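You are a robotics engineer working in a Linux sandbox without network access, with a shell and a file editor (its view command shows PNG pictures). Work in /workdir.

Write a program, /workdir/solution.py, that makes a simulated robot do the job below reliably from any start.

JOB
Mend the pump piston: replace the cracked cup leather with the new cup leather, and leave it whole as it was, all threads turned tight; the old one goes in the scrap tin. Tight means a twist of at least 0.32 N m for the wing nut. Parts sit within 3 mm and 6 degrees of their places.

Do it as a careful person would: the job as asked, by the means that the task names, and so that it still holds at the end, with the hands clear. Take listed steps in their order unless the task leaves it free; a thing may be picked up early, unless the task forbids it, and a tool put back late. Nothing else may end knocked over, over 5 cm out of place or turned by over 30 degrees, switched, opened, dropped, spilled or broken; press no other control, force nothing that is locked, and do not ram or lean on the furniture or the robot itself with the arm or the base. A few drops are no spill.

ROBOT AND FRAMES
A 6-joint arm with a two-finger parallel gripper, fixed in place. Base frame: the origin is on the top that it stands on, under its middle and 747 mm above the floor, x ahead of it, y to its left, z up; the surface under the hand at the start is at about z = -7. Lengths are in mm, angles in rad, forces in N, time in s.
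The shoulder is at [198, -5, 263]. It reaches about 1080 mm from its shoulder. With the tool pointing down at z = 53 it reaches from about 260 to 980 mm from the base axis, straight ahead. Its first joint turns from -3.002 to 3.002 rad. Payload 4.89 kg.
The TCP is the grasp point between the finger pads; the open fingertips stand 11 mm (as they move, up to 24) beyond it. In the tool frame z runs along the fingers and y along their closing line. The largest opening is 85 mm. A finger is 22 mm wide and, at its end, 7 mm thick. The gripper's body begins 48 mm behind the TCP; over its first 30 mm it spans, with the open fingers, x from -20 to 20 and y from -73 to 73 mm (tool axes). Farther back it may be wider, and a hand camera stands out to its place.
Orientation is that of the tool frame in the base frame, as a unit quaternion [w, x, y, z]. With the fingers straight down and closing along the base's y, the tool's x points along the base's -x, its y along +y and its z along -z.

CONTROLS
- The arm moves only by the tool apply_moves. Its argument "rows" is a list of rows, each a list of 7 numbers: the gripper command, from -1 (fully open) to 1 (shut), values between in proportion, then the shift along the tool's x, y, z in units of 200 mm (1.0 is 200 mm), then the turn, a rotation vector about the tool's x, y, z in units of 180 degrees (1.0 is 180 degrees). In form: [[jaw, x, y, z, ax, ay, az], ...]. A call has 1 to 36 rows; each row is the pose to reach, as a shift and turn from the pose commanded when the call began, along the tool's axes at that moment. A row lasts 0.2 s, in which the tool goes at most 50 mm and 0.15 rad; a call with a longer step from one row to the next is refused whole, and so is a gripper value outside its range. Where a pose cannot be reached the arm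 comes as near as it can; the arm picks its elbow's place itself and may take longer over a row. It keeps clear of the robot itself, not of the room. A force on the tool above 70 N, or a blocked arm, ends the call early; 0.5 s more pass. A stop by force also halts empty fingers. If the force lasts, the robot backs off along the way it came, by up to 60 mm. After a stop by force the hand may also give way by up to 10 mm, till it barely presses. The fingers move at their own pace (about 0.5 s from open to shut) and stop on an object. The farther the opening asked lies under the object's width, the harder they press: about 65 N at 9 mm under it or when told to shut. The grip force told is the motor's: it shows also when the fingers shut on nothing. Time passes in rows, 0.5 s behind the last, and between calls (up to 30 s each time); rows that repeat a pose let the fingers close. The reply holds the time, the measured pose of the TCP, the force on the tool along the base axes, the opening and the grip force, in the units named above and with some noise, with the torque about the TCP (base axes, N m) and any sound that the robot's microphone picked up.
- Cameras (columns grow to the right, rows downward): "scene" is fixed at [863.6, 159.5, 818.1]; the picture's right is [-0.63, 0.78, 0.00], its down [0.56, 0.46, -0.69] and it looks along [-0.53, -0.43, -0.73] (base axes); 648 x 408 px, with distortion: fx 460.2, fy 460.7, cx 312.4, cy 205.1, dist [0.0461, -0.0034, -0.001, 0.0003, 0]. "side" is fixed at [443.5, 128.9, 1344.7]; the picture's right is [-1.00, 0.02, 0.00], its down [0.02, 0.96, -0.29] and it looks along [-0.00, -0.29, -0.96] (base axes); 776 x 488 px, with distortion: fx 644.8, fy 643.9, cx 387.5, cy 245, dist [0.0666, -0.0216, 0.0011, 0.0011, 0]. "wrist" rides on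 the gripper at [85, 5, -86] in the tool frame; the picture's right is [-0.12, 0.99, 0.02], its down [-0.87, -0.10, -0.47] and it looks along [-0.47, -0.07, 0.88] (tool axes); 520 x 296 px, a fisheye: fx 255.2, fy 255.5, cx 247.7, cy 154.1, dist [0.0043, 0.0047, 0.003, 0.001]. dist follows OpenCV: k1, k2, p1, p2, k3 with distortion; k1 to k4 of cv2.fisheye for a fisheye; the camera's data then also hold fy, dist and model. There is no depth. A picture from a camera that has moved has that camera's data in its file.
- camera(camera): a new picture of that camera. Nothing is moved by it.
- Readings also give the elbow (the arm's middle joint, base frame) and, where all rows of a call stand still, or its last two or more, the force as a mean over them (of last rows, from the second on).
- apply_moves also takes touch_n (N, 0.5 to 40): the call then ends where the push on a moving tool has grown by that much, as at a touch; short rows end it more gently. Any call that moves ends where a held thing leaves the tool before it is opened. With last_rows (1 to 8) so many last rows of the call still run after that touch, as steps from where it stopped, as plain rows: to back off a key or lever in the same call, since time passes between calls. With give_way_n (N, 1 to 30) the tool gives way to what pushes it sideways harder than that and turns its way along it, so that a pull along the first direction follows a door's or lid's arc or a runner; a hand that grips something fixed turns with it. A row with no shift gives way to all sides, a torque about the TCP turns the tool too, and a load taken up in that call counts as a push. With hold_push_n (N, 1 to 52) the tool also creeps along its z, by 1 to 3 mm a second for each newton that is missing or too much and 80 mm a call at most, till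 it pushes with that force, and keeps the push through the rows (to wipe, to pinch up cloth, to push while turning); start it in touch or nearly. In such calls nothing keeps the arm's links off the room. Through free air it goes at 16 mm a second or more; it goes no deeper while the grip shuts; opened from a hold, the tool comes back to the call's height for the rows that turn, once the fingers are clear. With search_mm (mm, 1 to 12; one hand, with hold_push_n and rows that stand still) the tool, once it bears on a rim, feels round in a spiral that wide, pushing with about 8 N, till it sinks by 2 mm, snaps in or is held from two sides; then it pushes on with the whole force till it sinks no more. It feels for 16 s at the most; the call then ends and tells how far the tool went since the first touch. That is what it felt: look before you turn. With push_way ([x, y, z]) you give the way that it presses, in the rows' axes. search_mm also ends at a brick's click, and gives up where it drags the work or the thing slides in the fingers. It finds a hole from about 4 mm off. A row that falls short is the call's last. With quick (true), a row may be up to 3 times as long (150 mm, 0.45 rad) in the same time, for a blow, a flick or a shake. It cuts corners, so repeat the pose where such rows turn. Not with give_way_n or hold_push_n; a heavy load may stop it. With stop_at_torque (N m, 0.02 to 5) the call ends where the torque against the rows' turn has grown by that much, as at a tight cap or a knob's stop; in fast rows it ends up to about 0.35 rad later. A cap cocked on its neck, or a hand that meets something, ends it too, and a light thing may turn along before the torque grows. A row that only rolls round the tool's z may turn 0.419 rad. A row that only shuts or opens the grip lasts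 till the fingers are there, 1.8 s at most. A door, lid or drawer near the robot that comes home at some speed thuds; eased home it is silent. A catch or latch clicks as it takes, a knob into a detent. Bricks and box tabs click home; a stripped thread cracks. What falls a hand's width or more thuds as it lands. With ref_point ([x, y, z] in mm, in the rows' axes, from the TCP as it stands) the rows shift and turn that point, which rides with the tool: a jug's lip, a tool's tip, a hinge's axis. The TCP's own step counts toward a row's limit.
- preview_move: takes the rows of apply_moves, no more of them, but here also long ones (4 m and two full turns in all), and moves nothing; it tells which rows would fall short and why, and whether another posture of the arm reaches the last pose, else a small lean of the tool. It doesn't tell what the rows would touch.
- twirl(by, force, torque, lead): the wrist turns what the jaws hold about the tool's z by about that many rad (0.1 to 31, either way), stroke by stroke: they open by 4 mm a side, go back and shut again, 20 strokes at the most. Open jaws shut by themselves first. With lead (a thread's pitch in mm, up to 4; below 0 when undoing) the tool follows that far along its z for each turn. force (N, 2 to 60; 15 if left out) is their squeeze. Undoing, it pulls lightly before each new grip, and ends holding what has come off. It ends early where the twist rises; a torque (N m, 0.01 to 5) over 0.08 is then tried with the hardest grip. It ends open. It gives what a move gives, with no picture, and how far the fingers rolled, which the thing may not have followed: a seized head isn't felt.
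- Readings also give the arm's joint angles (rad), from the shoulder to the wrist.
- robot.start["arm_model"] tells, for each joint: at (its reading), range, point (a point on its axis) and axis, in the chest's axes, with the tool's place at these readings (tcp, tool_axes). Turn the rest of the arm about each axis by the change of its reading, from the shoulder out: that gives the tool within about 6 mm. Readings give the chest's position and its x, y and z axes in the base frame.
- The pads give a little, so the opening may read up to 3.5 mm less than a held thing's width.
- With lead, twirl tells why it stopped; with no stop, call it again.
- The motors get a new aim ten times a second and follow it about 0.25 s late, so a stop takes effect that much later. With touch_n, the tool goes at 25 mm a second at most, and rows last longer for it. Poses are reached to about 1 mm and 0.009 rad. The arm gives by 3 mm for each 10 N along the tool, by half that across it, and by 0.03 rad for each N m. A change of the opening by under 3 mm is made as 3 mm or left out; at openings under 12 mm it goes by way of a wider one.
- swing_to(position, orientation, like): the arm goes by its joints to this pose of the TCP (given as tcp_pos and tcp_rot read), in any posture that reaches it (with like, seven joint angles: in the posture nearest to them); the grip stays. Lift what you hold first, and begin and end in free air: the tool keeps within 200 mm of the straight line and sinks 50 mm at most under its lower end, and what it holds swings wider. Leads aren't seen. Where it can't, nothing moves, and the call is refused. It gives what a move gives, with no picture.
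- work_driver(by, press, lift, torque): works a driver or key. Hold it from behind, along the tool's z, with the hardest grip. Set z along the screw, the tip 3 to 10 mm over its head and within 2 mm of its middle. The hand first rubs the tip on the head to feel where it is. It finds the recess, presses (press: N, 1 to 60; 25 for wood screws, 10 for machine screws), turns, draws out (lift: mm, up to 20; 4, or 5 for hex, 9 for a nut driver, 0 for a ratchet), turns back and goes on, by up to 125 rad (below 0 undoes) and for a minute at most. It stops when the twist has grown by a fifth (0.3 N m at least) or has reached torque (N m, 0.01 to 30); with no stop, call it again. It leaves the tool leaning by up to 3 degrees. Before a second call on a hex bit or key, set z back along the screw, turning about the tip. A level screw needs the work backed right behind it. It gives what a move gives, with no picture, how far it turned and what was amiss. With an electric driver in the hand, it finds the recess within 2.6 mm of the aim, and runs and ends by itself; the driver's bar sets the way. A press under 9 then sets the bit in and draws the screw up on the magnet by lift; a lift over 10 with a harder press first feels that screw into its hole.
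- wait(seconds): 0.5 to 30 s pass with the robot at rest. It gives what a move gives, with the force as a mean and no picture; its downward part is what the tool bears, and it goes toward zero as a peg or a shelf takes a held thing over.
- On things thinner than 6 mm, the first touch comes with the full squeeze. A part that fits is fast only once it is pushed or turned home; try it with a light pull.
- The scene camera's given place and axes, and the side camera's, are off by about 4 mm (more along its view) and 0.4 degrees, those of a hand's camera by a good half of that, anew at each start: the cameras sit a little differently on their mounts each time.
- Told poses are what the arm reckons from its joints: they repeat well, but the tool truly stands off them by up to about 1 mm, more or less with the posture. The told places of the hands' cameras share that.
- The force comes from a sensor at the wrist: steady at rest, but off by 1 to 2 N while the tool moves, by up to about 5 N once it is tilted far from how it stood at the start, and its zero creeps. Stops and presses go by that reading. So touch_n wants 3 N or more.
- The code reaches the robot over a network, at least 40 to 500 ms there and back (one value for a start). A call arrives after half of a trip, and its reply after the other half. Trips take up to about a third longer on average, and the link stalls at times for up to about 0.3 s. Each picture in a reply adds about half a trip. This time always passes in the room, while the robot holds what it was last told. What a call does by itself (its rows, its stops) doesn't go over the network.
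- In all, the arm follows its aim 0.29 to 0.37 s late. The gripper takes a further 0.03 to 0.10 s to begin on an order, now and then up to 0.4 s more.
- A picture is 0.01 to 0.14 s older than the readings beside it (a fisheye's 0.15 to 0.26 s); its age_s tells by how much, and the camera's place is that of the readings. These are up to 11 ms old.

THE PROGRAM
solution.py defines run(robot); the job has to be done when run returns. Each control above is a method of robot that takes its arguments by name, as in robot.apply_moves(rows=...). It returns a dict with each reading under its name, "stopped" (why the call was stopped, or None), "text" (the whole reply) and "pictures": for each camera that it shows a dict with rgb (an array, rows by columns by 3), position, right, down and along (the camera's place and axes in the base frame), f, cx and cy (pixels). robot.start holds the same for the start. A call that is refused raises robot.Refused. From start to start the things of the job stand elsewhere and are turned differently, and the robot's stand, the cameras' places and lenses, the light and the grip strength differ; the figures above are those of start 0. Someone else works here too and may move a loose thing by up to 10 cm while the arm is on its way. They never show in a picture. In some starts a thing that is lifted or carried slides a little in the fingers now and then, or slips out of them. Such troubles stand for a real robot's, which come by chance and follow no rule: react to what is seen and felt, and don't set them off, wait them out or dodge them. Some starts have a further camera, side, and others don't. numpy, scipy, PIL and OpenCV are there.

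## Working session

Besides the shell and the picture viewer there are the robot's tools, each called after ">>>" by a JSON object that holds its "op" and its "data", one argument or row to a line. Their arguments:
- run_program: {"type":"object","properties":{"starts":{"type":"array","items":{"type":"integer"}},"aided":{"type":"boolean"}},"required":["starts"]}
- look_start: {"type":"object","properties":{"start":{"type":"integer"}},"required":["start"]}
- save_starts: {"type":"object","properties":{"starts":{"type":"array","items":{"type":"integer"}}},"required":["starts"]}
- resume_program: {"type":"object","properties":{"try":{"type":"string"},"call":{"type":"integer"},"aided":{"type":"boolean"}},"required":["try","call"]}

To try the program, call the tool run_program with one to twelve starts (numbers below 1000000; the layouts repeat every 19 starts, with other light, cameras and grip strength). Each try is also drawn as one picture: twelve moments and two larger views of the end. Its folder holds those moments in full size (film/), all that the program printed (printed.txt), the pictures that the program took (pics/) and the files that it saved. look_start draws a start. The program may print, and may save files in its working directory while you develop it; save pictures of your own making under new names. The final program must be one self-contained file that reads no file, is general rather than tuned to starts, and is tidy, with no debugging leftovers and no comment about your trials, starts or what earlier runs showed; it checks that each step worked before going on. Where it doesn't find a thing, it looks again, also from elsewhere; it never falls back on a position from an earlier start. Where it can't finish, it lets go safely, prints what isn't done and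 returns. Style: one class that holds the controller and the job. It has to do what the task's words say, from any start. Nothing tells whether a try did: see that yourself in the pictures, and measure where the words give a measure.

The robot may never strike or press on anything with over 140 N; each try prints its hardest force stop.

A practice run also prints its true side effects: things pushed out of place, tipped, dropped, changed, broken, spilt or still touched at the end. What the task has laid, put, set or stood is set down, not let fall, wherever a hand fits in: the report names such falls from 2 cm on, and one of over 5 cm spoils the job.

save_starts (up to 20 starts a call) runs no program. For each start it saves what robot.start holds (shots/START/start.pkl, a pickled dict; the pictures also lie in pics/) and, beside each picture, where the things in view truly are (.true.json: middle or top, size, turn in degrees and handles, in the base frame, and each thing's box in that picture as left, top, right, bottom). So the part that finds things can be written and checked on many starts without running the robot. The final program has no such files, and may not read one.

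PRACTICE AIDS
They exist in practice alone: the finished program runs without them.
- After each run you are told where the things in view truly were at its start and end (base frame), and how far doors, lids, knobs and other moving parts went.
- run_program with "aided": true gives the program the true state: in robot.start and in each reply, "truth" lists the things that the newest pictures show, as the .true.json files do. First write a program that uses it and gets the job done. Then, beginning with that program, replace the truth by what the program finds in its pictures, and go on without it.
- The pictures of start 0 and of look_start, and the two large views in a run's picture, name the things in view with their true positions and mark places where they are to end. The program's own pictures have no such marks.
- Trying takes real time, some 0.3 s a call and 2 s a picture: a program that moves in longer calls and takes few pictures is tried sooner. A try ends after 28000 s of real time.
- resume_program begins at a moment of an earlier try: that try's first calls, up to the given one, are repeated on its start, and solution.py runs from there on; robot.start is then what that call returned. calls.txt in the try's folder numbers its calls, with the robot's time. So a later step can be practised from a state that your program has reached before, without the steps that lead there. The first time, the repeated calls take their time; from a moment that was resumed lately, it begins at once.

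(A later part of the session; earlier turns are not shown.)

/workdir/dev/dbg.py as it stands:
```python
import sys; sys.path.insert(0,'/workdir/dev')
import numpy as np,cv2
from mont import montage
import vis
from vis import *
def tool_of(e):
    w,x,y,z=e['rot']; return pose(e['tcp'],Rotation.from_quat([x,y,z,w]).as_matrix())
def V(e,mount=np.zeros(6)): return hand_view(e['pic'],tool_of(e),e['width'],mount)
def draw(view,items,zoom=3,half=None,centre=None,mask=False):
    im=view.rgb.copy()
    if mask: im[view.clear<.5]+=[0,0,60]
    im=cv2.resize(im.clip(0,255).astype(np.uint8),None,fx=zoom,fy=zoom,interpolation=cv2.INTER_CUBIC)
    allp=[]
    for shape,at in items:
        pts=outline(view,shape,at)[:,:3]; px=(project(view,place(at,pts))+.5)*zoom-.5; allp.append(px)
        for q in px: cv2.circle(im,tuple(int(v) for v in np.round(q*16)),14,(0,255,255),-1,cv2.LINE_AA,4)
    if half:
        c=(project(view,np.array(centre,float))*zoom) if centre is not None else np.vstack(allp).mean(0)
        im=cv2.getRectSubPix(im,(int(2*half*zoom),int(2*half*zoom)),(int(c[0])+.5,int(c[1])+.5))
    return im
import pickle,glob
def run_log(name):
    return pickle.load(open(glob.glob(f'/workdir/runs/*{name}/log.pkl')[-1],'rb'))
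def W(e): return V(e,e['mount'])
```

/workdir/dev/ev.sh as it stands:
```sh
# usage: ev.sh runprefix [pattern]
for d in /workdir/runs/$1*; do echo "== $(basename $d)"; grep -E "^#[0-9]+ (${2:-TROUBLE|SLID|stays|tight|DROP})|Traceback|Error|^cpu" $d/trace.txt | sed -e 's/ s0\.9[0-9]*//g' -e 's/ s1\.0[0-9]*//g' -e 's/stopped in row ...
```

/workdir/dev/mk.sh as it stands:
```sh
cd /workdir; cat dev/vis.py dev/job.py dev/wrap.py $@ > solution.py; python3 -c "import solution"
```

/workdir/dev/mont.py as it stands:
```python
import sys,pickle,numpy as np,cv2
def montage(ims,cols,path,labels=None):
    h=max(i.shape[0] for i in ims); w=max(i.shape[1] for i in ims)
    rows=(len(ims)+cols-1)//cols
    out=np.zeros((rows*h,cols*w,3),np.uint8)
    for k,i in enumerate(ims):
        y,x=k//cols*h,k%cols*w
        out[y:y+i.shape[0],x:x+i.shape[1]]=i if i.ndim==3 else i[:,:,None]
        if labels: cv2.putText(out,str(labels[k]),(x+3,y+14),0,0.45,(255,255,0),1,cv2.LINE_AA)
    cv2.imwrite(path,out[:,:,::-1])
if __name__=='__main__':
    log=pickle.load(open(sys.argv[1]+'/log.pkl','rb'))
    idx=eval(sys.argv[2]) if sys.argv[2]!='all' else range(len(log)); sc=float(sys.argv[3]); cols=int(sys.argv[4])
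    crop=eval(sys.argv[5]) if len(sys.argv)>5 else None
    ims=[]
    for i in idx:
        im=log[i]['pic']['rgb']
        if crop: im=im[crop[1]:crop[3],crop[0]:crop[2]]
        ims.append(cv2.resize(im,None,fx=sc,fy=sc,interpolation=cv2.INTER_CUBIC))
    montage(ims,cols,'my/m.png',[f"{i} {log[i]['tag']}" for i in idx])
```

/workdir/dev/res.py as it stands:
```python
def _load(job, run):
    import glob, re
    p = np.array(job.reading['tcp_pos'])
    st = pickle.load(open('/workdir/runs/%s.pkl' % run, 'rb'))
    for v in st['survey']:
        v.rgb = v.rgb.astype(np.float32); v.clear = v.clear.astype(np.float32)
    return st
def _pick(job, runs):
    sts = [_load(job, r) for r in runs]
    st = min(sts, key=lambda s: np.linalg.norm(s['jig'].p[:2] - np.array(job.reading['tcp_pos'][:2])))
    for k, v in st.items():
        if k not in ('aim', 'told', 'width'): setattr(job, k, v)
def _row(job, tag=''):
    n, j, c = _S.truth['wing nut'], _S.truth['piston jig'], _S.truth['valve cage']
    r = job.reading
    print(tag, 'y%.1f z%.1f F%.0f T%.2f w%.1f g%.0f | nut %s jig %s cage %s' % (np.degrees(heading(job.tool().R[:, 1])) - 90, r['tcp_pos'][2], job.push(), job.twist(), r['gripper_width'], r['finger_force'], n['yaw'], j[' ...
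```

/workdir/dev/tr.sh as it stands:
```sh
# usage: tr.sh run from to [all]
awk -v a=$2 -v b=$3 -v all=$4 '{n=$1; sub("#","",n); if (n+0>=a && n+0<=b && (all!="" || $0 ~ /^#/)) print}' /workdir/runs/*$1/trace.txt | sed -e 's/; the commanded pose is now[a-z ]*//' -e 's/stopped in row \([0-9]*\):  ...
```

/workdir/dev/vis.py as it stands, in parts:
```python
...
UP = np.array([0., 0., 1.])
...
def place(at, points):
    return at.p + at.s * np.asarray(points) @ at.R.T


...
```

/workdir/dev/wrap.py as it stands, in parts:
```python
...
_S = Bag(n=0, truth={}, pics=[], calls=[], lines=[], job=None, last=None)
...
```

>>> {"op": "run_program", "data": {
  "starts": [99,100,101,102,103,104,105,106],
  "aided": true
}}

```text
start 99: the program ran to its end; ended at 562 s after 252 calls; force stops 0; side effects: none; picture: runs/033_start99/film.png
truly, at the start (base frame, mm): piston jig middle [507.0, -274.0, 66.0], turned -154.0 degrees; piston plate middle [507.0, -274.0, 69.0], turned -154.0 degrees; cup leather middle [714.0, -259.0, 9.0], turned -80.0 degrees; brass spreader middle [507.0, -274.0, 90.0], turned -154.0 degrees; valve cage middle [507.0, -274.0, 116.0], turned -154.0 degrees; wing nut middle [507.0, -274.0, 142.0], turned -154.0 degrees; cracked cup leather middle [507.0, -274.0, 81.0], turned -154.0 degrees; scrap tin top [199.0, -295.0, -4.0], turned 171.0 degrees; spares board middle [697.0, -214.0, -3.0], turned 162.0 degrees
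truly, at the end (base frame, mm): piston jig middle [507.0, -273.0, 66.0], turned -150.0 degrees; piston plate middle [508.0, -273.0, 69.0], turned -151.0 degrees; cup leather middle [714.0, -259.0, 9.0], turned -80.0 degrees; brass spreader middle [508.0, -273.0, 90.0], turned -151.0 degrees; valve cage middle [552.0, -104.0, 6.0], turned -120.0 degrees; wing nut middle [447.0, -110.0, 4.0], turned 106.0 degrees; cracked cup leather middle [508.0, -273.0, 81.0], turned -151.0 degrees; scrap tin top [199.0, -295.0, -4.0], turned 171.0 degrees; spares board middle [697.0, -214.0, -3.0], turned 162.0 degrees; scrap tin middle [199.0, -295.0, 7.0], turned 171.0 degrees; frog game leaflet middle [776.0, -534.0, 119.0], turned -174.0 degrees
Stopped: the old leather clings to the spreader. Not done: take the spreader off; put the old leather in the scrap tin; put the new leather on; put the spreader on; put the valve cage on; put the wing nut on; tighten the wing nut.

start 100: the program ran to its end; ended at 763 s after 371 calls; force stops 0; side effects: none; picture: runs/033_start100/film.png
truly, at the start (base frame, mm): piston jig middle [336.0, -464.0, 69.0], turned -103.0 degrees; piston plate middle [336.0, -464.0, 73.0], turned -103.0 degrees; cup leather middle [309.0, -248.0, 1.0], turned -104.0 degrees; brass spreader middle [336.0, -464.0, 94.0], turned -103.0 degrees; valve cage middle [336.0, -464.0, 121.0], turned -103.0 degrees; wing nut middle [336.0, -464.0, 147.0], turned -103.0 degrees; cracked cup leather middle [336.0, -464.0, 85.0], turned -103.0 degrees; scrap tin top [229.0, -668.0, -3.0], turned -107.0 degrees; pump piston leaflet middle [590.0, -596.0, 122.0], turned -93.0 degrees; frog game leaflet middle [607.0, -158.0, 122.0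], turned -90.0 degrees
truly, at the end (base frame, mm): piston jig middle [336.0, -462.0, 69.0], turned -104.0 degrees; piston plate middle [336.0, -461.0, 73.0], turned -104.0 degrees; cup leather middle [336.0, -462.0, 85.0], turned -105.0 degrees; brass spreader middle [336.0, -461.0, 93.0], turned -104.0 degrees; valve cage middle [336.0, -461.0, 120.0], turned -105.0 degrees; wing nut middle [336.0, -462.0, 147.0], turned 130.0 degrees; cracked cup leather middle [233.0, -670.0, 4.0], turned 9.0 degrees; scrap tin top [229.0, -671.0, -3.0], turned -107.0 degrees; pump piston leaflet middle [590.0, -596.0, 122.0], turned -93.0 degrees; scrap tin middle [229.0, -671.0, 7.0], turned -107.0 degrees; spares board middle [186.0, -269.0, -2.0], turned -83.0 degrees

start 101: the program ran to its end; ended at 708 s after 337 calls; force stops 0; side effects: none; picture: runs/033_start101/film.png
truly, at the start (base frame, mm): piston jig middle [462.0, -394.0, 71.0], turned -159.0 degrees; piston plate middle [462.0, -394.0, 75.0], turned -159.0 degrees; cup leather middle [636.0, -287.0, 2.0], turned 12.0 degrees; brass spreader middle [462.0, -394.0, 96.0], turned -159.0 degrees; valve cage middle [462.0, -394.0, 123.0], turned -159.0 degrees; wing nut middle [462.0, -394.0, 150.0], turned -159.0 degrees; cracked cup leather middle [462.0, -394.0, 87.0], turned -159.0 degrees; scrap tin top [221.0, -290.0, -2.0], turned 177.0 degrees; scrap tin middle [221.0, -290.0, 9.0], turned 177.0 degrees
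truly, at the end (base frame, mm):

start 102: the program ran to its end; ended at 443 s after 244 calls; force stops 0; side effects: none; picture: runs/033_start102/film.png
truly, at the start (base frame, mm): piston jig middle [460.0, -273.0, 69.0], turned -172.0 degrees; piston plate middle [460.0, -273.0, 72.0], turned -172.0 degrees; cup leather middle [713.0, -268.0, 8.0], turned 96.0 degrees; brass spreader middle [460.0, -273.0, 93.0], turned -172.0 degrees; valve cage middle [460.0, -273.0, 119.0], turned -172.0 degrees; wing nut middle [460.0, -273.0, 145.0], turned -172.0 degrees; cracked cup leather middle [460.0, -273.0, 85.0], turned -172.0 degrees; scrap tin top [208.0, -341.0, 0.0], turned 180.0 degrees; scrap tin middle [208.0, -341.0, 11.0], turned 180.0 degrees; spares board middle [672.0, -358.0, 0.0], turned -159.0 degrees
truly, at the end (base frame, mm): piston jig middle [460.0, -272.0, 69.0], turned -172.0 degrees; piston plate middle [459.0, -272.0, 72.0], turned -172.0 degrees; cup leather middle [713.0, -268.0, 8.0], turned 96.0 degrees; brass spreader middle [459.0, -272.0, 93.0], turned -172.0 degrees; valve cage middle [401.0, -108.0, 9.0], turned -172.0 degrees; wing nut middle [611.0, -183.0, 8.0], turned -106.0 degrees; cracked cup leather middle [459.0, -272.0, 85.0], turned -172.0 degrees; scrap tin top [208.0, -341.0, 0.0], turned 180.0 degrees; spares board middle [672.0, -358.0, 0.0], turned -159.0 degrees; scrap tin middle [208.0, -341.0, 11.0], turned 180.0 degrees; pump piston leaflet middle [207.0, -538.0, 119.0], turned 171.0 degrees
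Stopped: the old leather clings to the spreader. Not done: take the spreader off; put the old leather in the scrap tin; put the new leather on; put the spreader on; put the valve cage on; put the wing nut on; tighten the wing nut.

start 103: the program ran to its end; ended at 697 s after 309 calls; force stops 0; side effects: none; picture: runs/033_start103/film.png
truly, at the start (base frame, mm): piston jig middle [155.0, 515.0, 67.0], turned -137.0 degrees; piston plate middle [155.0, 515.0, 70.0], turned -137.0 degrees; cup leather middle [49.0, 715.0, 8.0], turned -131.0 degrees; brass spreader middle [155.0, 515.0, 91.0], turned -137.0 degrees; valve cage middle [155.0, 515.0, 118.0], turned -137.0 degrees; wing nut middle [155.0, 515.0, 144.0], turned -137.0 degrees; cracked cup leather middle [155.0, 515.0, 83.0], turned -137.0 degrees; scrap tin top [11.0, 335.0, -4.0], turned -96.0 degrees; spares board middle [49.0, 710.0, -4.0], turned -138.0 degrees
truly, at the end (base frame, mm): piston jig middle [155.0, 515.0, 67.0], turned -137.0 degrees; piston plate middle [155.0, 516.0, 70.0], turned -137.0 degrees; cup leather middle [49.0, 715.0, 8.0], turned -131.0 degrees; brass spreader middle [-29.0, 619.0, 4.0], turned -136.0 degrees; valve cage middle [180.0, 690.0, 6.0], turned -136.0 degrees; wing nut middle [-20.0, 525.0, 4.0], turned -143.0 degrees; cracked cup leather middle [316.0, 445.0, -1.0], turned 118.0 degrees; scrap tin top [11.0, 335.0, -4.0], turned -96.0 degrees; pump piston leaflet middle [367.0, 145.0, 126.0], turned -86.0 degrees; frog game leaflet middle [424.0, 746.0, 126.0], turned -92.0 degrees
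Stopped: the arm fell short. Not done: put the old leather in the scrap tin; put the new leather on; put the spreader on; put the valve cage on; put the wing nut on; tighten the wing nut.

start 104: the program ran to its end; ended at 655 s after 338 calls; force stops 1, the hardest at 120 N; side effects: none; picture: runs/033_start104/film.png
truly, at the start (base frame, mm): piston jig middle [500.0, -218.0, 68.0], turned 117.0 degrees; piston plate middle [500.0, -218.0, 71.0], turned 117.0 degrees; cup leather middle [691.0, -174.0, 1.0], turned -41.0 degrees; brass spreader middle [500.0, -218.0, 91.0], turned 117.0 degrees; valve cage middle [500.0, -218.0, 117.0], turned 117.0 degrees; wing nut middle [500.0, -218.0, 144.0], turned 117.0 degrees; cracked cup leather middle [500.0, -218.0, 83.0], turned 117.0 degrees; scrap tin top [289.0, -224.0, -3.0], turned -178.0 degrees; pump piston leaflet middle [280.0, -455.0, 131.0], turned -178.0 degrees; spares board middle [679.0, -256.0, -2.0], turned 166.0 degrees; scrap tin middle [289.0, -224.0, 8.0], turned -178.0 degrees
truly, at the end (base frame, mm): piston jig middle [499.0, -218.0, 68.0], turned 117.0 degrees; piston plate middle [499.0, -218.0, 71.0], turned 115.0 degrees; cup leather middle [499.0, -218.0, 83.0], turned -43.0 degrees; brass spreader middle [499.0, -218.0, 91.0], turned 116.0 degrees; valve cage middle [499.0, -218.0, 117.0], turned 118.0 degrees; wing nut middle [499.0, -218.0, 143.0], turned 44.0 degrees; cracked cup leather middle [288.0, -223.0, 5.0], turned 126.0 degrees; scrap tin top [289.0, -224.0, -3.0], turned -178.0 degrees; spares board middle [681.0, -255.0, -2.0], turned 169.0 degrees; scrap tin middle [289.0, -224.0, 8.0], turned -178.0 degrees; pump piston leaflet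 middle [280.0, -455.0, 131.0], turned -178.0 degrees

start 105: the program ran to its end; ended at 611 s after 314 calls; force stops 0; side effects: none; picture: runs/033_start105/film.png
truly, at the start (base frame, mm): piston jig middle [167.0, -489.0, 75.0], turned -27.0 degrees; piston plate middle [167.0, -489.0, 78.0], turned -27.0 degrees; cup leather middle [310.0, -220.0, 5.0], turned 157.0 degrees; brass spreader middle [167.0, -489.0, 100.0], turned -27.0 degrees; valve cage middle [167.0, -489.0, 127.0], turned -27.0 degrees; wing nut middle [167.0, -489.0, 155.0], turned -27.0 degrees; cracked cup leather middle [167.0, -489.0, 91.0], turned -27.0 degrees; scrap tin top [237.0, -748.0, 2.0], turned -74.0 degrees; frog game leaflet middle [578.0, -171.0, 121.0], turned -85.0 degrees; pump piston leaflet middle [522.0, -635.0, 121.0], turned -106.0 degrees
truly, at the end (base frame, mm): piston jig middle [168.0, -487.0, 75.0], turned -27.0 degrees; piston plate middle [168.0, -488.0, 78.0], turned -28.0 degrees; cup leather middle [169.0, -487.0, 91.0], turned 127.0 degrees; brass spreader middle [169.0, -487.0, 100.0], turned -57.0 degrees; valve cage middle [169.0, -487.0, 127.0], turned -27.0 degrees; wing nut middle [168.0, -487.0, 154.0], turned -113.0 degrees; cracked cup leather middle [235.0, -749.0, 9.0], turned -36.0 degrees; scrap tin top [237.0, -748.0, 2.0], turned -74.0 degrees; scrap tin middle [237.0, -748.0, 13.0], turned -74.0 degrees; spares board middle [198.0, -206.0, 2.0], turned 97.0 degrees; pump piston leaflet middle [522.0, -635.0, 121.0], turned -106.0 degrees

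start 106: the program ran to its end; ended at 723 s after 376 calls; force stops 1, the hardest at 73 N; side effects: none; picture: runs/033_start106/film.png
truly, at the start (base frame, mm): piston jig middle [412.0, -277.0, 67.0], turned -45.0 degrees; piston plate middle [412.0, -277.0, 71.0], turned -45.0 degrees; cup leather middle [367.0, -107.0, -1.0], turned 86.0 degrees; brass spreader middle [412.0, -277.0, 91.0], turned -45.0 degrees; valve cage middle [412.0, -277.0, 118.0], turned -45.0 degrees; wing nut middle [412.0, -277.0, 145.0], turned -45.0 degrees; cracked cup leather middle [412.0, -277.0, 83.0], turned -45.0 degrees; scrap tin top [618.0, -407.0, -4.0], turned -42.0 degrees
truly, at the end (base frame, mm): piston jig middle [410.0, -276.0, 67.0], turned -45.0 degrees; piston plate middle [410.0, -277.0, 71.0], turned -45.0 degrees; cup leather middle [409.0, -277.0, 83.0], turned 84.0 degrees; brass spreader middle [409.0, -277.0, 91.0], turned -102.0 degrees; valve cage middle [411.0, -276.0, 118.0], turned -74.0 degrees; wing nut middle [410.0, -276.0, 144.0], turned 96.0 degrees; cracked cup leather middle [621.0, -404.0, 3.0], turned -29.0 degrees; scrap tin top [618.0, -407.0, -4.0], turned -42.0 degrees; spares board middle [273.0, -91.0, -4.0], turned -43.0 degrees; scrap tin middle [618.0, -407.0, 7.0], turned -42.0 degrees
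```

```bash
cd /workdir; W=130 sh dev/ev.sh 033 "TROUBLE|SLID|stays|tight 0.[2-9]|tight 1" | sed 's/| piston jig.*//'
```

```text
== 033_start100
#119 stays 58.0 9.30
#190 TROUBLE the valve cage is not in the fingers valve cage | valve cage [231 -553] z-7 y-103 t0
#221 SLID 0.15 0.60
#349 tight 0.53 0.53 0.00 
#362 tight 1.03 1.03 0.00 
cpu 34
== 033_start101
#87 SLID 0.16 0.86
#116 stays 41.4 0.28
#134 SLID 0.54 0.64
#328 tight 0.41 0.50 0.22 
cpu 21
== 033_start102
#104 stays 19.3 49.7
#104 TROUBLE the old leather clings to the spreader spreader | spreader [460 -272] z131 y-172 t0
#124 stays 35.5 61.0
#124 TROUBLE the old leather clings to the spreader spreader | spreader [459 -271] z131 y-172 t0
#143 stays 37.7 61.2
#143 TROUBLE the old leather clings to the spreader spreader | spreader [459 -272] z131 y-172 t0
#162 stays 29.9 56.3
#162 TROUBLE the old leather clings to the spreader spreader | spreader [460 -272] z132 y-172 t0
#181 stays 25.3 50.5
#181 TROUBLE the old leather clings to the spreader spreader | spreader [459 -272] z132 y-172 t0
#200 stays 22.6 52.4
#200 TROUBLE the old leather clings to the spreader spreader | spreader [459 -272] z132 y-172 t0
#219 stays 47.8 64.1
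#219 TROUBLE the old leather clings to the spreader spreader | spreader [459 -271] z131 y-172 t0
#239 stays 14.3 50.4
#239 TROUBLE the old leather clings to the spreader spreader | spreader [459 -271] z132 y-172 t0
cpu 18
Stopped: the old leather clings to the spreader. Not done: take the spreader off; put the old leather in the scrap tin; put the new leather on; put the spreader on; put the valve cage on; put the wing nut on; tighten the wing nut.
== 033_start103
#116 stays 21.4 1.12
#133 TROUBLE the arm fell short old leather | old leather [47 381] z272 y-150 t1
#157 TROUBLE the arm fell short old leather | old leather [120 373] z274 y176 t0
#181 TROUBLE the arm fell short old leather | old leather [120 374] z273 y165 t0
#205 TROUBLE the arm fell short old leather | old leather [121 373] z274 y171 t0
#229 TROUBLE the arm fell short old leather | old leather [117 373] z273 y163 t0
#253 TROUBLE the arm fell short old leather | old leather [118 373] z273 y151 t0
#277 TROUBLE the arm fell short old leather | old leather [118 373] z275 y156 t0
#301 TROUBLE the arm fell short old leather | old leather [117 373] z273 y148 t0
cpu 22
Stopped: the arm fell short. Not done: put the old leather in the scrap tin; put the new leather on; put the spreader on; put the valve cage on; put the wing nut on; tighten the wing nut.
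== 033_start104
#101 stays 38.5 1.37
#136 SLID -0.02 0.47
#299 TROUBLE the force on the tool passed its limit at 120 N (the readings are from after the stop); the commanded pose is now the
#330 tight 0.74 0.74 0.00 
cpu 21
== 033_start105
#99 stays 35.8 1.07
#305 tight 0.67 0.67 0.00 
cpu 21
== 033_start106
#26 TROUBLE the wing nut's hub was not felt where it was seen wing nut | wing nut [412 -277] z132 y-45 t0
#92 TROUBLE the held thing left the tool; the commanded pose is now the measured one wing nut | wing nut [421 -453] z-8 y-86 t0
#143 stays 55.8 5.35
#345 TROUBLE the force on the tool passed its limit at 73 N (the readings are from after the stop); the commanded pose is now the 
#368 tight 0.63 0.63 0.00 
cpu 25
== 033_start99
#113 stays -52.0 -32.9
#113 TROUBLE the old leather clings to the spreader spreader | spreader [507 -273] z127 y-150 t0
#133 stays -17.6 -12.8
#133 TROUBLE the old leather clings to the spreader spreader | spreader [506 -273] z128 y-150 t0
#152 stays -8.77 -1.54
#152 TROUBLE the old leather clings to the spreader spreader | spreader [507 -273] z128 y-150 t0
#171 stays -19.8 -15.4
#171 TROUBLE the old leather clings to the spreader spreader | spreader [507 -272] z128 y-150 t0
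#190 stays 28.0 52.3
#190 TROUBLE the old leather clings to the spreader spreader | spreader [507 -272] z128 y-151 t0
#209 stays -45.1 -30.7
#209 TROUBLE the old leather clings to the spreader spreader | spreader [507 -272] z128 y-151 t0
#228 stays 34.1 56.6
#228 TROUBLE the old leather clings to the spreader spreader | spreader [507 -272] z128 y-151 t0
#247 stays -25.8 -14.7
#247 TROUBLE the old leather clings to the spreader spreader | spreader [507 -273] z128 y-151 t0
cpu 18
Stopped: the old leather clings to the spreader. Not done: take the spreader off; put the old leather in the scrap tin; put the new leather on; put the spreader on; put the valve cage on; put the wing nut on; tighten the wing nut.
```

```bash
cd /workdir && W=135 sh dev/tr.sh 033_start104 290 303 all | cut -d'|' -f1; echo; W=135 sh dev/tr.sh 033_start106 338 347 all| cut -d'|' -f1; echo; W=135 sh dev/tr.sh 033_start106 22 26 all| cut -d'|' -f1; echo; W=135 sh dev/tr.sh 033_start101 316 328 all;  W=135 sh dev/tr.sh 033_start100 345 362 all | grep -E "wrench|bear"
```

```text
   290 t571 wrench r5 p[498.9 -218.0 169.0] y-91.5 j0.86 F[-2.48 3.36 53.4] T[-0.10 0.25 0.03] w5.5 g74  
   291 t573 wrench r5 p[498.9 -218.0 168.9] y-103.9 j1.08 F[-2.28 2.95 53.4] T[0.07 0.16 0.03] w5.5 g74  
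   292 t574 wrench r5 p[498.8 -218.0 168.9] y-116.7 j1.30 F[-1.66 3.08 53.8] T[0.05 0.40 0.02] w5.5 g75  
   293 t576 wrench r5 p[498.8 -218.0 168.8] y-129.0 j1.52 F[-1.58 2.59 53.5] T[0.11 0.38 0.02] w5.5 g74  
   294 t578 wrench r5 p[498.6 -217.8 168.6] y-141.7 j1.74 F[-1.27 2.81 53.0] T[0.07 0.45 0.03] w5.5 g75  
   295 t580 wrench r5 p[498.7 -217.8 168.6] y-154.3 j1.96 F[-0.83 2.10 53.5] T[0.13 0.51 0.03] w5.5 g75  
   296 t581 wrench r5 p[498.6 -217.8 168.5] y-166.7 j2.17 F[-0.61 2.23 53.3] T[0.09 0.49 0.03] w5.5 g74  
   297 t583 wrench r5 p[498.6 -217.8 168.5] y-179.7 j2.40 F[-1.12 1.70 53.5] T[0.18 0.41 0.01] w5.5 g75  
   298 t585 wrench r5 p[498.6 -217.7 168.4] y-191.9 j2.62 F[-1.99 1.96 53.8] T[0.18 0.22 0.00] w5.5 g75  
   299 t588 leave_nut r8 p[497.9 -217.4 168.6] y-192.4 j2.62 F[-1.00 1.00 5.20] T[0.00 0.04 0.00] w14.0 g0 stopped in row 8: the force 
#299 TROUBLE stopped in row 8: the force on the tool passed its limit at 120 N (the readings are from after the stop)
   300 t589 let_go r2 p[498.5 -218.1 169.5] y-192.5 j2.62 F[-0.04 -0.30 -0.25] T[0.01 -0.01 0.00] w14.0 g0  
   301 t590 let_go r1 p[498.5 -218.1 169.5] y-192.5 j2.62 F[-0.06 -0.29 -0.25] T[-0.03 -0.03 0.00] w22.1 g0  
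   302 t592 rise r4 p[498.2 -217.8 215.5] y-192.5 j2.62 F[-0.57 -0.35 -0.44] T[0.06 -0.07 -0.03] w22.1 g0  
   303 t596 travel r15 p[500.3 -218.4 197.0] y-102.3 j1.05 F[-0.38 -0.21 -0.23] T[0.01 -0.02 -0.01] w84.9 g0  

   338 t661 bear_on_nut r1 p[410.2 -277.1 177.3] y-29.9 j-0.45 F[0.00 0.20 -0.10] T[-0.02 -0.01 0.04] w13.7 g0  
   339 t663 bear_on_nut r9 p[410.3 -277.4 169.7] y-29.9 j-0.45 F[-0.20 0.00 0.20] T[-0.02 -0.07 0.03] w13.7 g0 touch6 
   340 t664 bear_on_nut r2 p[410.3 -277.4 169.7] y-29.9 j-0.45 F[-0.06 -0.11 0.07] T[0.02 -0.06 0.01] w13.7 g0  
#340 felt True -0.25 
   341 t666 bear_on_nut r3 p[410.5 -276.9 169.9] y-29.7 j-0.46 F[0.19 1.26 1.09] T[0.38 0.43 0.05] w5.5 g54  
   342 t668 bear_on_nut r8 p[410.5 -276.7 169.7] y-29.8 j-0.45 F[2.02 1.46 52.2] T[0.31 0.35 0.06] w5.5 g54  
   343 t670 wrench r5 p[410.4 -276.8 169.6] y-42.5 j-0.23 F[1.14 2.11 55.0] T[0.22 0.24 0.02] w5.5 g54  
   344 t672 wrench r5 p[410.3 -276.9 169.5] y-54.6 j-0.02 F[1.03 1.88 55.0] T[0.21 0.19 0.14] w5.5 g54  
   345 t673 wrench r5 p[410.3 -276.9 169.7] y-56.6 j0.01 F[0.70 -0.80 2.70] T[0.28 0.25 0.05] w5.5 g54 stopped in row 3: the force on t
#345 TROUBLE stopped in row 3: the force on the tool passed its limit at 73 N (the readings are from after the stop)
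   346 t674 let_go r2 p[410.3 -277.0 169.7] y-56.6 j0.01 F[-0.10 0.30 0.00] T[-0.61 -0.37 0.03] w5.5 g54  
   347 t675 let_go r1 p[410.9 -276.7 169.7] y-56.5 j0.02 F[0.44 1.26 2.96] T[0.08 -0.09 0.03] w12.3 g1  

#22 see jig wing nut True <[412.5 -277.2 0.75] y134.3 t0.0 sc0.60> 0.66 495.8 329.5 [-0.02 -0.11 0.00] 
   23 t41 travel r9 p[412.6 -276.8 202.8] y-45.4 j-0.18 F[0.40 -0.10 0.10] T[0.02 0.04 0.03] w13.1 g0  
   24 t43 bear_on_nut r1 p[411.9 -277.3 185.8] y-45.4 j-0.18 F[0.80 0.20 0.40] T[-0.04 0.12 0.04] w13.1 g0  
   25 t45 bear_on_nut r9 p[412.9 -277.4 169.8] y-45.4 j-0.18 F[0.20 0.20 0.90] T[-0.03 0.04 0.03] w13.1 g0 touch9 
   26 t46 bear_on_nut r2 p[412.9 -277.4 169.8] y-45.4 j-0.18 F[0.22 -0.20 0.44] T[0.01 0.01 0.03] w13.1 g0  
#26 felt True -8.45 
#26 TROUBLE the wing nut's hub was not felt where it was seen wing nut 

   316 t672 bear_on_nut r3 p[453.2 -393.1 175.1] y-27.1 j-0.56 F[-0.37 0.03 1.57] T[0.28 0.35 0.01] w5.7 g86  
   317 t674 bear_on_nut r8 p[453.1 -392.9 174.8] y-27.1 j-0.55 F[1.66 -0.58 47.3] T[0.22 0.22 0.01] w5.7 g86  
   318 t676 wrench r5 p[453.5 -392.6 174.6] y-39.5 j-0.34 F[1.57 -0.33 47.7] T[0.28 0.17 0.09] w5.7 g86  
   319 t678 wrench r5 p[453.6 -392.5 174.5] y-51.0 j-0.14 F[0.47 2.21 48.0] T[0.14 -0.07 0.23] w5.7 g86  
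   320 t680 wrench r5 p[453.7 -392.7 174.5] y-58.6 j-0.00 F[1.09 3.00 48.2] T[0.43 0.12 0.32] w5.9 g86  
   321 t681 wrench r5 p[453.4 -392.6 174.5] y-64.7 j0.10 F[0.37 -0.72 47.8] T[0.29 0.03 0.49] w5.9 g85  
   322 t683 wrench r5 p[453.5 -392.8 174.4] y-67.3 j0.15 F[0.39 -0.26 47.6] T[0.05 0.09 0.51] w5.9 g86  
   323 t685 wrench r5 p[453.2 -393.0 174.4] y-69.2 j0.18 F[-1.24 1.01 47.8] T[-0.17 0.14 0.45] w5.9 g86  
   324 t687 wrench r5 p[453.4 -393.4 174.4] y-72.5 j0.24 F[-1.15 0.97 47.8] T[-0.11 0.10 0.50] w5.9 g86  
   325 t689 wrench r5 p[453.0 -393.4 174.4] y-75.0 j0.28 F[0.05 -0.13 47.4] T[-0.09 0.06 0.50] w5.9 g85  
   326 t690 wrench r5 p[453.4 -393.4 174.4] y-77.2 j0.32 F[-0.62 1.33 48.0] T[-0.06 0.03 0.40] w5.9 g86  
   327 t694 leave_nut r8 p[453.4 -393.7 174.8] y-78.0 j0.33 F[-0.20 -0.60 2.00] T[-0.03 -0.04 -0.01] w14.0 g0  
   328 t696 rise r3 p[453.6 -393.6 202.7] y-78.1 j0.33 F[-0.26 0.24 0.46] T[-0.03 0.00 -0.05] w14.0 g0  
#328 tight 0.41 0.50 0.22 | piston jig [461 -394] z-5 y-159 t0 | wing nut [401 -229] z-5 y93 t0
   345 t719 wrench r5 p[335.6 -462.2 172.0] y-214.4 j2.46 F[-0.32 -2.52 50.9] T[0.35 0.13 0.49] w5.8 g57  
   346 t720 wrench r5 p[335.6 -462.2 172.0] y-217.3 j2.51 F[-0.53 -2.42 50.9] T[0.75 0.31 0.47] w5.8 g57  
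   347 t722 wrench r5 p[335.6 -462.1 172.0] y-220.1 j2.56 F[-0.44 -2.51 51.1] T[0.58 0.34 0.54] w6.1 g57  
   355 t737 bear_on_nut r1 p[335.6 -461.6 179.7] y-40.2 j-0.58 F[0.10 -0.10 0.90] T[0.01 0.01 -0.01] w13.3 g0  
   356 t739 bear_on_nut r9 p[335.9 -462.0 172.5] y-40.2 j-0.58 F[-0.30 -0.20 1.20] T[0.02 -0.01 -0.01] w13.3 g0 touch6 
   357 t740 bear_on_nut r2 p[335.9 -462.1 172.5] y-40.2 j-0.58 F[-0.24 -0.28 0.89] T[0.01 0.00 -0.01] w13.3 g0  
   358 t742 bear_on_nut r3 p[335.6 -462.3 172.7] y-40.0 j-0.59 F[-1.30 -0.95 1.78] T[-0.23 -0.15 0.10] w5.8 g58  
   359 t744 bear_on_nut r8 p[335.6 -461.9 172.2] y-40.0 j-0.59 F[0.23 -3.02 48.3] T[0.16 0.17 0.08] w5.8 g57  
   360 t746 wrench r5 p[335.5 -461.9 172.1] y-50.8 j-0.40 F[-1.09 -2.89 48.8] T[0.09 0.24 1.02] w6.1 g57  
```

```bash
cd /workdir && ls runs/033_start104/state*; cat > dev/x5.py <<'EOF'


def _dev(job):
    _pick(job, ['033_start104/state_299'])
    r = job.robot
    print(job.reading['text'][-700:])
    def row(w, z, n=1):
        o = r.apply_moves(rows=[[1 - w / 42.5, 0, 0, z / 200, 0, 0, 0]] * n)
        t = _S.truth
        print(w, z, o['tcp_pos'], o['force'], o['wrist_torque'], o['gripper_width'], o['finger_force'], o['stopped'], t.get('piston jig', {}).get('centre'))
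    row(14, 0)
    for k in range(6): row(14, -3.7)
EOF
sh dev/mk.sh dev/res.py dev/x5.py; grep -h "leave_nut" runs/03[023]*/trace.txt runs/027*/trace.txt | awk '{print $8,$9,$10,$11,$12,$13,$14,$15,$16,$17}' | head -70 | cut -c1-70 | paste - - | column -t | cut -c1-160 | head -20
```

```text
runs/033_start104/state_0.pkl
runs/033_start104/state_107.pkl
runs/033_start104/state_126.pkl
runs/033_start104/state_161.pkl
runs/033_start104/state_18.pkl
runs/033_start104/state_180.pkl
runs/033_start104/state_199.pkl
runs/033_start104/state_221.pkl
runs/033_start104/state_299.pkl
runs/033_start104/state_33.pkl
runs/033_start104/state_75.pkl
runs/033_start104/state_90.pklbash: column: command not found
```

>>> {"op": "resume_program", "data": {
  "try": "runs/033_start104",
  "call": 298,
  "aided": true
}}

```text
start 104: the program ran to its end; ended at 593 s after 7 calls; force stops 0; side effects: pp nut is still touched; picture: runs/034_start104/film.png
truly, at the start (base frame, mm): piston jig middle [500.0, -218.0, 68.0], turned 117.0 degrees; piston plate middle [500.0, -218.0, 71.0], turned 117.0 degrees; cup leather middle [691.0, -174.0, 1.0], turned -41.0 degrees; brass spreader middle [500.0, -218.0, 91.0], turned 117.0 degrees; valve cage middle [500.0, -218.0, 117.0], turned 117.0 degrees; wing nut middle [500.0, -218.0, 144.0], turned 117.0 degrees; cracked cup leather middle [500.0, -218.0, 83.0], turned 117.0 degrees; scrap tin top [289.0, -224.0, -3.0], turned -178.0 degrees; pump piston leaflet middle [280.0, -455.0, 131.0], turned -178.0 degrees; spares board middle [679.0, -256.0, -2.0], turned 166.0 degrees; scrap tin middle [289.0, -224.0, 8.0], turned -178.0 degrees
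truly, at the end (base frame, mm): piston jig middle [499.0, -218.0, 68.0], turned 118.0 degrees; piston plate middle [499.0, -218.0, 71.0], turned 116.0 degrees; cup leather middle [500.0, -218.0, 83.0], turned -42.0 degrees; brass spreader middle [499.0, -218.0, 91.0], turned 117.0 degrees; valve cage middle [499.0, -218.0, 117.0], turned 119.0 degrees; wing nut middle [499.0, -218.0, 143.0], turned 167.0 degrees; cracked cup leather middle [288.0, -223.0, 5.0], turned 126.0 degrees; scrap tin top [289.0, -224.0, -3.0], turned -178.0 degrees; spares board middle [681.0, -255.0, -2.0], turned 169.0 degrees; scrap tin middle [289.0, -224.0, 8.0], turned -178.0 degrees; pump piston leaflet middle [280.0, -455.0, 131.0], turned -178.0 degrees; frog game leaflet middle [765.0, -549.0, 131.0], turned 180.0 degrees
time_s: 584.9
tcp_pos: [498.6, -217.8, 168.6]
tcp_rot: [0.003, 0.995, -0.105, 0.002]
force: [-2.1, 2.2, 54.0]
mean force: [-1.99, 1.96, 53.77]
wrist_torque: [0.18, 0.22, 0.0]
gripper_width: 5.5
finger_force: 74.6
joint angles: [-0.737, 0.204, 0.0, 2.126, 2.334, 1.574, 2.615]
elbow: [127.8, -52.1, 679.0]
joints allow a turn about the tool's z of: [0.349, -5.585]
chest position: [-0.3, -0.0, 263.1]
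chest axes: [[1.0, 0.0, 0.0009], [0.0, 1.0, -0.0004], [-0.0009, 0.0004, 1.0]]
14 0 [498.5, -217.8, 168.8] [-0.4, -0.2, 0.2] [0.05, -0.02, -0.02] 14.0 0.2 None [499.0, -218.0, 68.0]
14 -3.7 [498.4, -217.6, 168.3] [-2.4, 0.9, 42.3] [0.02, -0.05, 0.04] 14.5 3.5 None [499.0, -218.0, 68.0]
14 -3.7 [498.4, -217.6, 168.3] [-0.7, -1.5, 35.6] [0.06, -0.08, 0.02] 14.5 3.1 None [499.0, -218.0, 68.0]
14 -3.7 [498.4, -217.6, 168.4] [1.7, -3.2, 25.1] [-0.02, -0.1, 0.03] 14.5 2.2 None [499.0, -218.0, 68.0]
14 -3.7 [498.4, -217.5, 168.5] [3.8, -5.1, 15.5] [-0.04, -0.19, -0.01] 14.5 3.1 None [499.0, -218.0, 68.0]
14 -3.7 [497.6, -216.4, 168.4] [3.3, -3.2, 8.3] [-0.11, -0.12, 0.0] 14.0 0.3 None [499.0, -218.0, 68.0]
14 -3.7 [495.6, -214.5, 168.7] [-0.1, -0.8, 0.4] [0.06, -0.08, 0.0] 14.0 0.1 None [499.0, -218.0, 68.0]
```

```bash
cd /workdir && grep -E "^#(349|353|362|366) " runs/033_start100/trace.txt | cut -c1-190; grep -E "^#(31[0-2]|33[0-9]) see" runs/033_start101/trace.txt | cut -c1-100; for r in 033_start100 033_start104 033_start105 033_start106 030_start83 030_start85 030_start87 032_start95 032_start97 027_start79 027_start86 027_start88; do echo -n "$r: "; grep " wrench " runs/$r/trace.txt | sed -E 's/.* y([-0-9.]+) j.*T\[[^ ]+ [^ ]+ ([^ ]+)\].*/\1:\2/' | tail -9 | tr '\n' ' '; echo; done; W=200 sh dev/tr.sh 033_start103 130 133 all; W=200 sh dev/tr.sh 033_start103 157 157 all; grep -E "^#[0-9]+ tin" runs/033_start103/trace.txt | head -2
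```

```text
#349 tight 0.53 0.53 0.00 | piston jig [336 -462] z-7 y-104 t0 | wing nut [336 -462] z135 y140 t0
#353 see jig wing nut True <[335.6 -461.5 -6.06] y76.2 t0.0 s0.949 sc0.58> 0.65 321.6 307.2 [0.17 0.29 0.00] | wing nut [336 -462] z135 y140 t0 | piston jig [336 -462] z-7 y-104 t0
#353 gap -0.24
#362 tight 1.03 1.03 0.00 | piston jig [336 -462] z-7 y-104 t0 | wing nut [336 -462] z135 y130 t0
#311 see jig wing nut True <[453.7 -393.1 -4.58] y20.9 t0.0 s0.953 sc0.58> 0.67 353.0 318.5 [-1.41 0
#333 see jig wing nut True <[453.1 -394.9 -4.54] y8.1 t0.0 s0.953 sc0.66> 0.68 378.4 375.2 [-0.60 -1
033_start100: -171.5:0.05 -183.8:0.09 -195.9:0.15 -206.1:0.34 -212.2:0.49 -214.4:0.49 -217.3:0.47 -220.1:0.54 -50.8:1.02 
033_start104: -56.1:0.04 -69.1:-0.03 -81.6:0.07 -93.3:0.05 -105.5:0.10 -116.7:0.23 -124.7:0.21 -133.2:0.44 -136.3:0.73 
033_start105: -220.5:0.05 -232.8:0.04 -245.5:0.00 -78.1:0.08 -89.6:0.12 -100.3:0.28 -107.2:0.40 -111.1:0.58 -113.3:0.66 
033_start106: -196.9:0.08 -209.4:0.05 -42.5:0.02 -54.6:0.14 -56.6:0.05 -68.7:0.30 -75.6:0.41 -80.2:0.43 -84.3:0.65 
030_start83: -89.8:0.07 -102.6:0.06 -115.2:0.07 -127.8:0.09 -140.0:0.06 -152.6:0.07 -165.1:0.09 -176.8:0.60 -179.1:0.63 
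030_start85: -43.9:0.11 -55.3:0.12 -66.4:0.15 -76.5:0.24 -85.2:0.35 -91.0:0.56 -92.9:0.55 -94.9:0.57 -96.9:0.74 
030_start87: -204.4:0.09 -37.7:0.09 -49.5:0.10 -60.9:0.14 -72.0:0.17 -81.6:0.29 -88.9:0.45 -92.1:0.44 -96.0:0.68 
032_start95: -158.4:-0.04 -171.1:0.07 -183.4:0.07 -195.9:0.12 -28.5:0.23 -37.2:0.34 -43.0:0.47 -46.2:0.56 -48.4:0.62 
032_start97: -116.1:0.04 -128.5:0.07 -141.0:0.07 -153.4:0.10 -164.9:0.12 -176.2:0.14 -186.9:0.29 -193.7:0.44 -25.0:0.62 
027_start79: -191.1:-0.03 -203.7:0.01 -216.4:0.02 -228.9:0.01 -241.4:0.03 -74.4:0.09 -86.5:0.31 -93.9:0.46 -98.1:0.66 
027_start86: -180.1:0.06 -192.4:0.06 -205.1:0.07 -217.6:0.07 -230.4:0.09 -242.3:0.18 -74.3:0.36 -81.2:0.55 -83.8:0.67 
027_start88: -240.5:0.00 -73.4:0.06 -86.0:0.08 -98.8:0.10 -110.9:0.16 -121.7:0.36 -127.9:0.52 -130.5:0.56 -132.7:0.66 
   130 t303 grip r2 p[155.0 515.8 101.0] y6.9 j1.01 F[0.70 -0.50 -0.30] T[0.06 0.06 0.00] w71.0 g0  
   131 t305 close r3 p[155.1 515.4 102.1] y6.5 j1.02 F[0.26 -1.79 2.00] T[0.08 0.02 0.01] w46.5 g31  
#131 closed old leather <[0.38 0.00 26.9] y180.0 t179.7> | old leather [155 516] z75 y-138 t1
   132 t309 clear_rod r3 p[154.8 515.1 182.6] y6.4 j1.02 F[0.40 -0.20 -1.40] T[0.01 0.04 -0.02] w46.5 g31  
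   133 t312 travel r13 p[47.3 381.0 299.7] y-5.6 j1.34 F[0.60 -0.40 -0.80] T[0.06 0.07 0.01] w46.5 g32  out of reach, approached as far as the arm can: row 10 (row 10: the arm would meet the robot's b
#133 TROUBLE the arm fell short old leather | old leather [47 381] z272 y-150 t1
   157 t365 travel r19 p[119.7 373.5 300.0] y-24.6 j1.48 F[0.70 -0.40 -0.90] T[0.08 0.08 -0.02] w46.9 g37  out of reach, approached as far as the arm can: row 14 (row 14: the arm would meet the robot'
#157 TROUBLE the arm fell short old leather | old leather [120 373] z274 y176 t0
#17 tin <[9.14 333.3 10.8] y80.0 t0.0 sc0.77> | scrap tin [11 335] z-8 y-96 t0
```

```bash
cd /workdir && W=135 sh dev/tr.sh 033_start99 106 117 all | cut -d'|' -f1; cat > dev/t22.py <<'EOF'
import sys; sys.path.insert(0,'/workdir/dev')
from dbg import *
ims=[]
for a in sys.argv[1:]:
    r,n=a.split(':'); e=[e for e in run_log(r) if e['n']==int(n)][0]
    ims.append(draw(W(e),[],2.5,60,place(e['jig'],125*UP)))
cv2.imwrite('/tmp/a.png',np.hstack(ims)[...,::-1])
EOF
python3 dev/t22.py 033_start99:113 033_start99:190 033_start102:143 033_start103:116
```

```text
#106 see jig spreader True <[506.8 -273.3 -7.60] y29.1 t0.0 sc0.70> 0.70 369.8 253.1 [-0.10 0.04 0.00] 
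   107 t261 travel r7 p[506.7 -273.1 194.6] y15.5 j-1.08 F[-0.23 -0.28 -0.20] T[0.03 -0.01 -0.01] w85.1 g0  
   108 t262 grip_on_rod r2 p[506.7 -273.1 194.6] y15.5 j-1.08 F[-0.26 -0.33 -0.19] T[0.05 -0.04 0.00] w85.1 g0  
   109 t264 travel r5 p[506.8 -273.4 126.4] y15.5 j-1.08 F[-0.10 -0.10 0.40] T[0.02 0.00 0.00] w61.0 g0  
   110 t266 grip r2 p[507.1 -273.4 115.3] y15.5 j-1.08 F[0.00 -0.10 0.40] T[0.01 -0.02 0.00] w61.0 g0  
   111 t268 close r3 p[507.0 -273.3 115.3] y15.5 j-1.08 F[-0.23 -0.09 0.52] T[0.02 -0.02 0.00] w42.5 g30  
#111 closed spreader <[0.22 0.00 37.7] y166.4 t179.8> 
   112 t271 check_leather_stays r2 p[506.8 -273.0 165.4] y15.5 j-1.08 F[-0.10 0.10 -3.10] T[-0.03 -0.02 -0.01] w42.5 g30  
#113 held spreader <[0.18 -0.06 37.5] y166.4 t179.9> 0.84 [-0.04 -0.06 -0.16] 
#113 stays -52.0 -32.9
#113 TROUBLE the old leather clings to the spreader spreader 
   114 t273 let_go r2 p[506.8 -273.1 165.3] y15.5 j-1.08 F[-0.05 0.02 -3.24] T[0.02 -0.03 0.00] w42.5 g30  
   115 t278 let_go r27 p[507.1 -273.3 115.0] y15.5 j-1.08 F[-0.10 -0.20 -2.20] T[0.02 -0.01 0.00] w42.5 g30 stopped in row 19: the forc
   116 t280 release r2 p[507.1 -273.3 115.0] y15.5 j-1.08 F[-0.17 -0.42 -0.10] T[0.04 -0.04 0.01] w58.1 g0  
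   117 t282 rise r5 p[506.9 -273.0 215.1] y15.5 j-1.08 F[-0.35 0.31 0.05] T[0.00 -0.02 -0.01] w58.1 g0  
```

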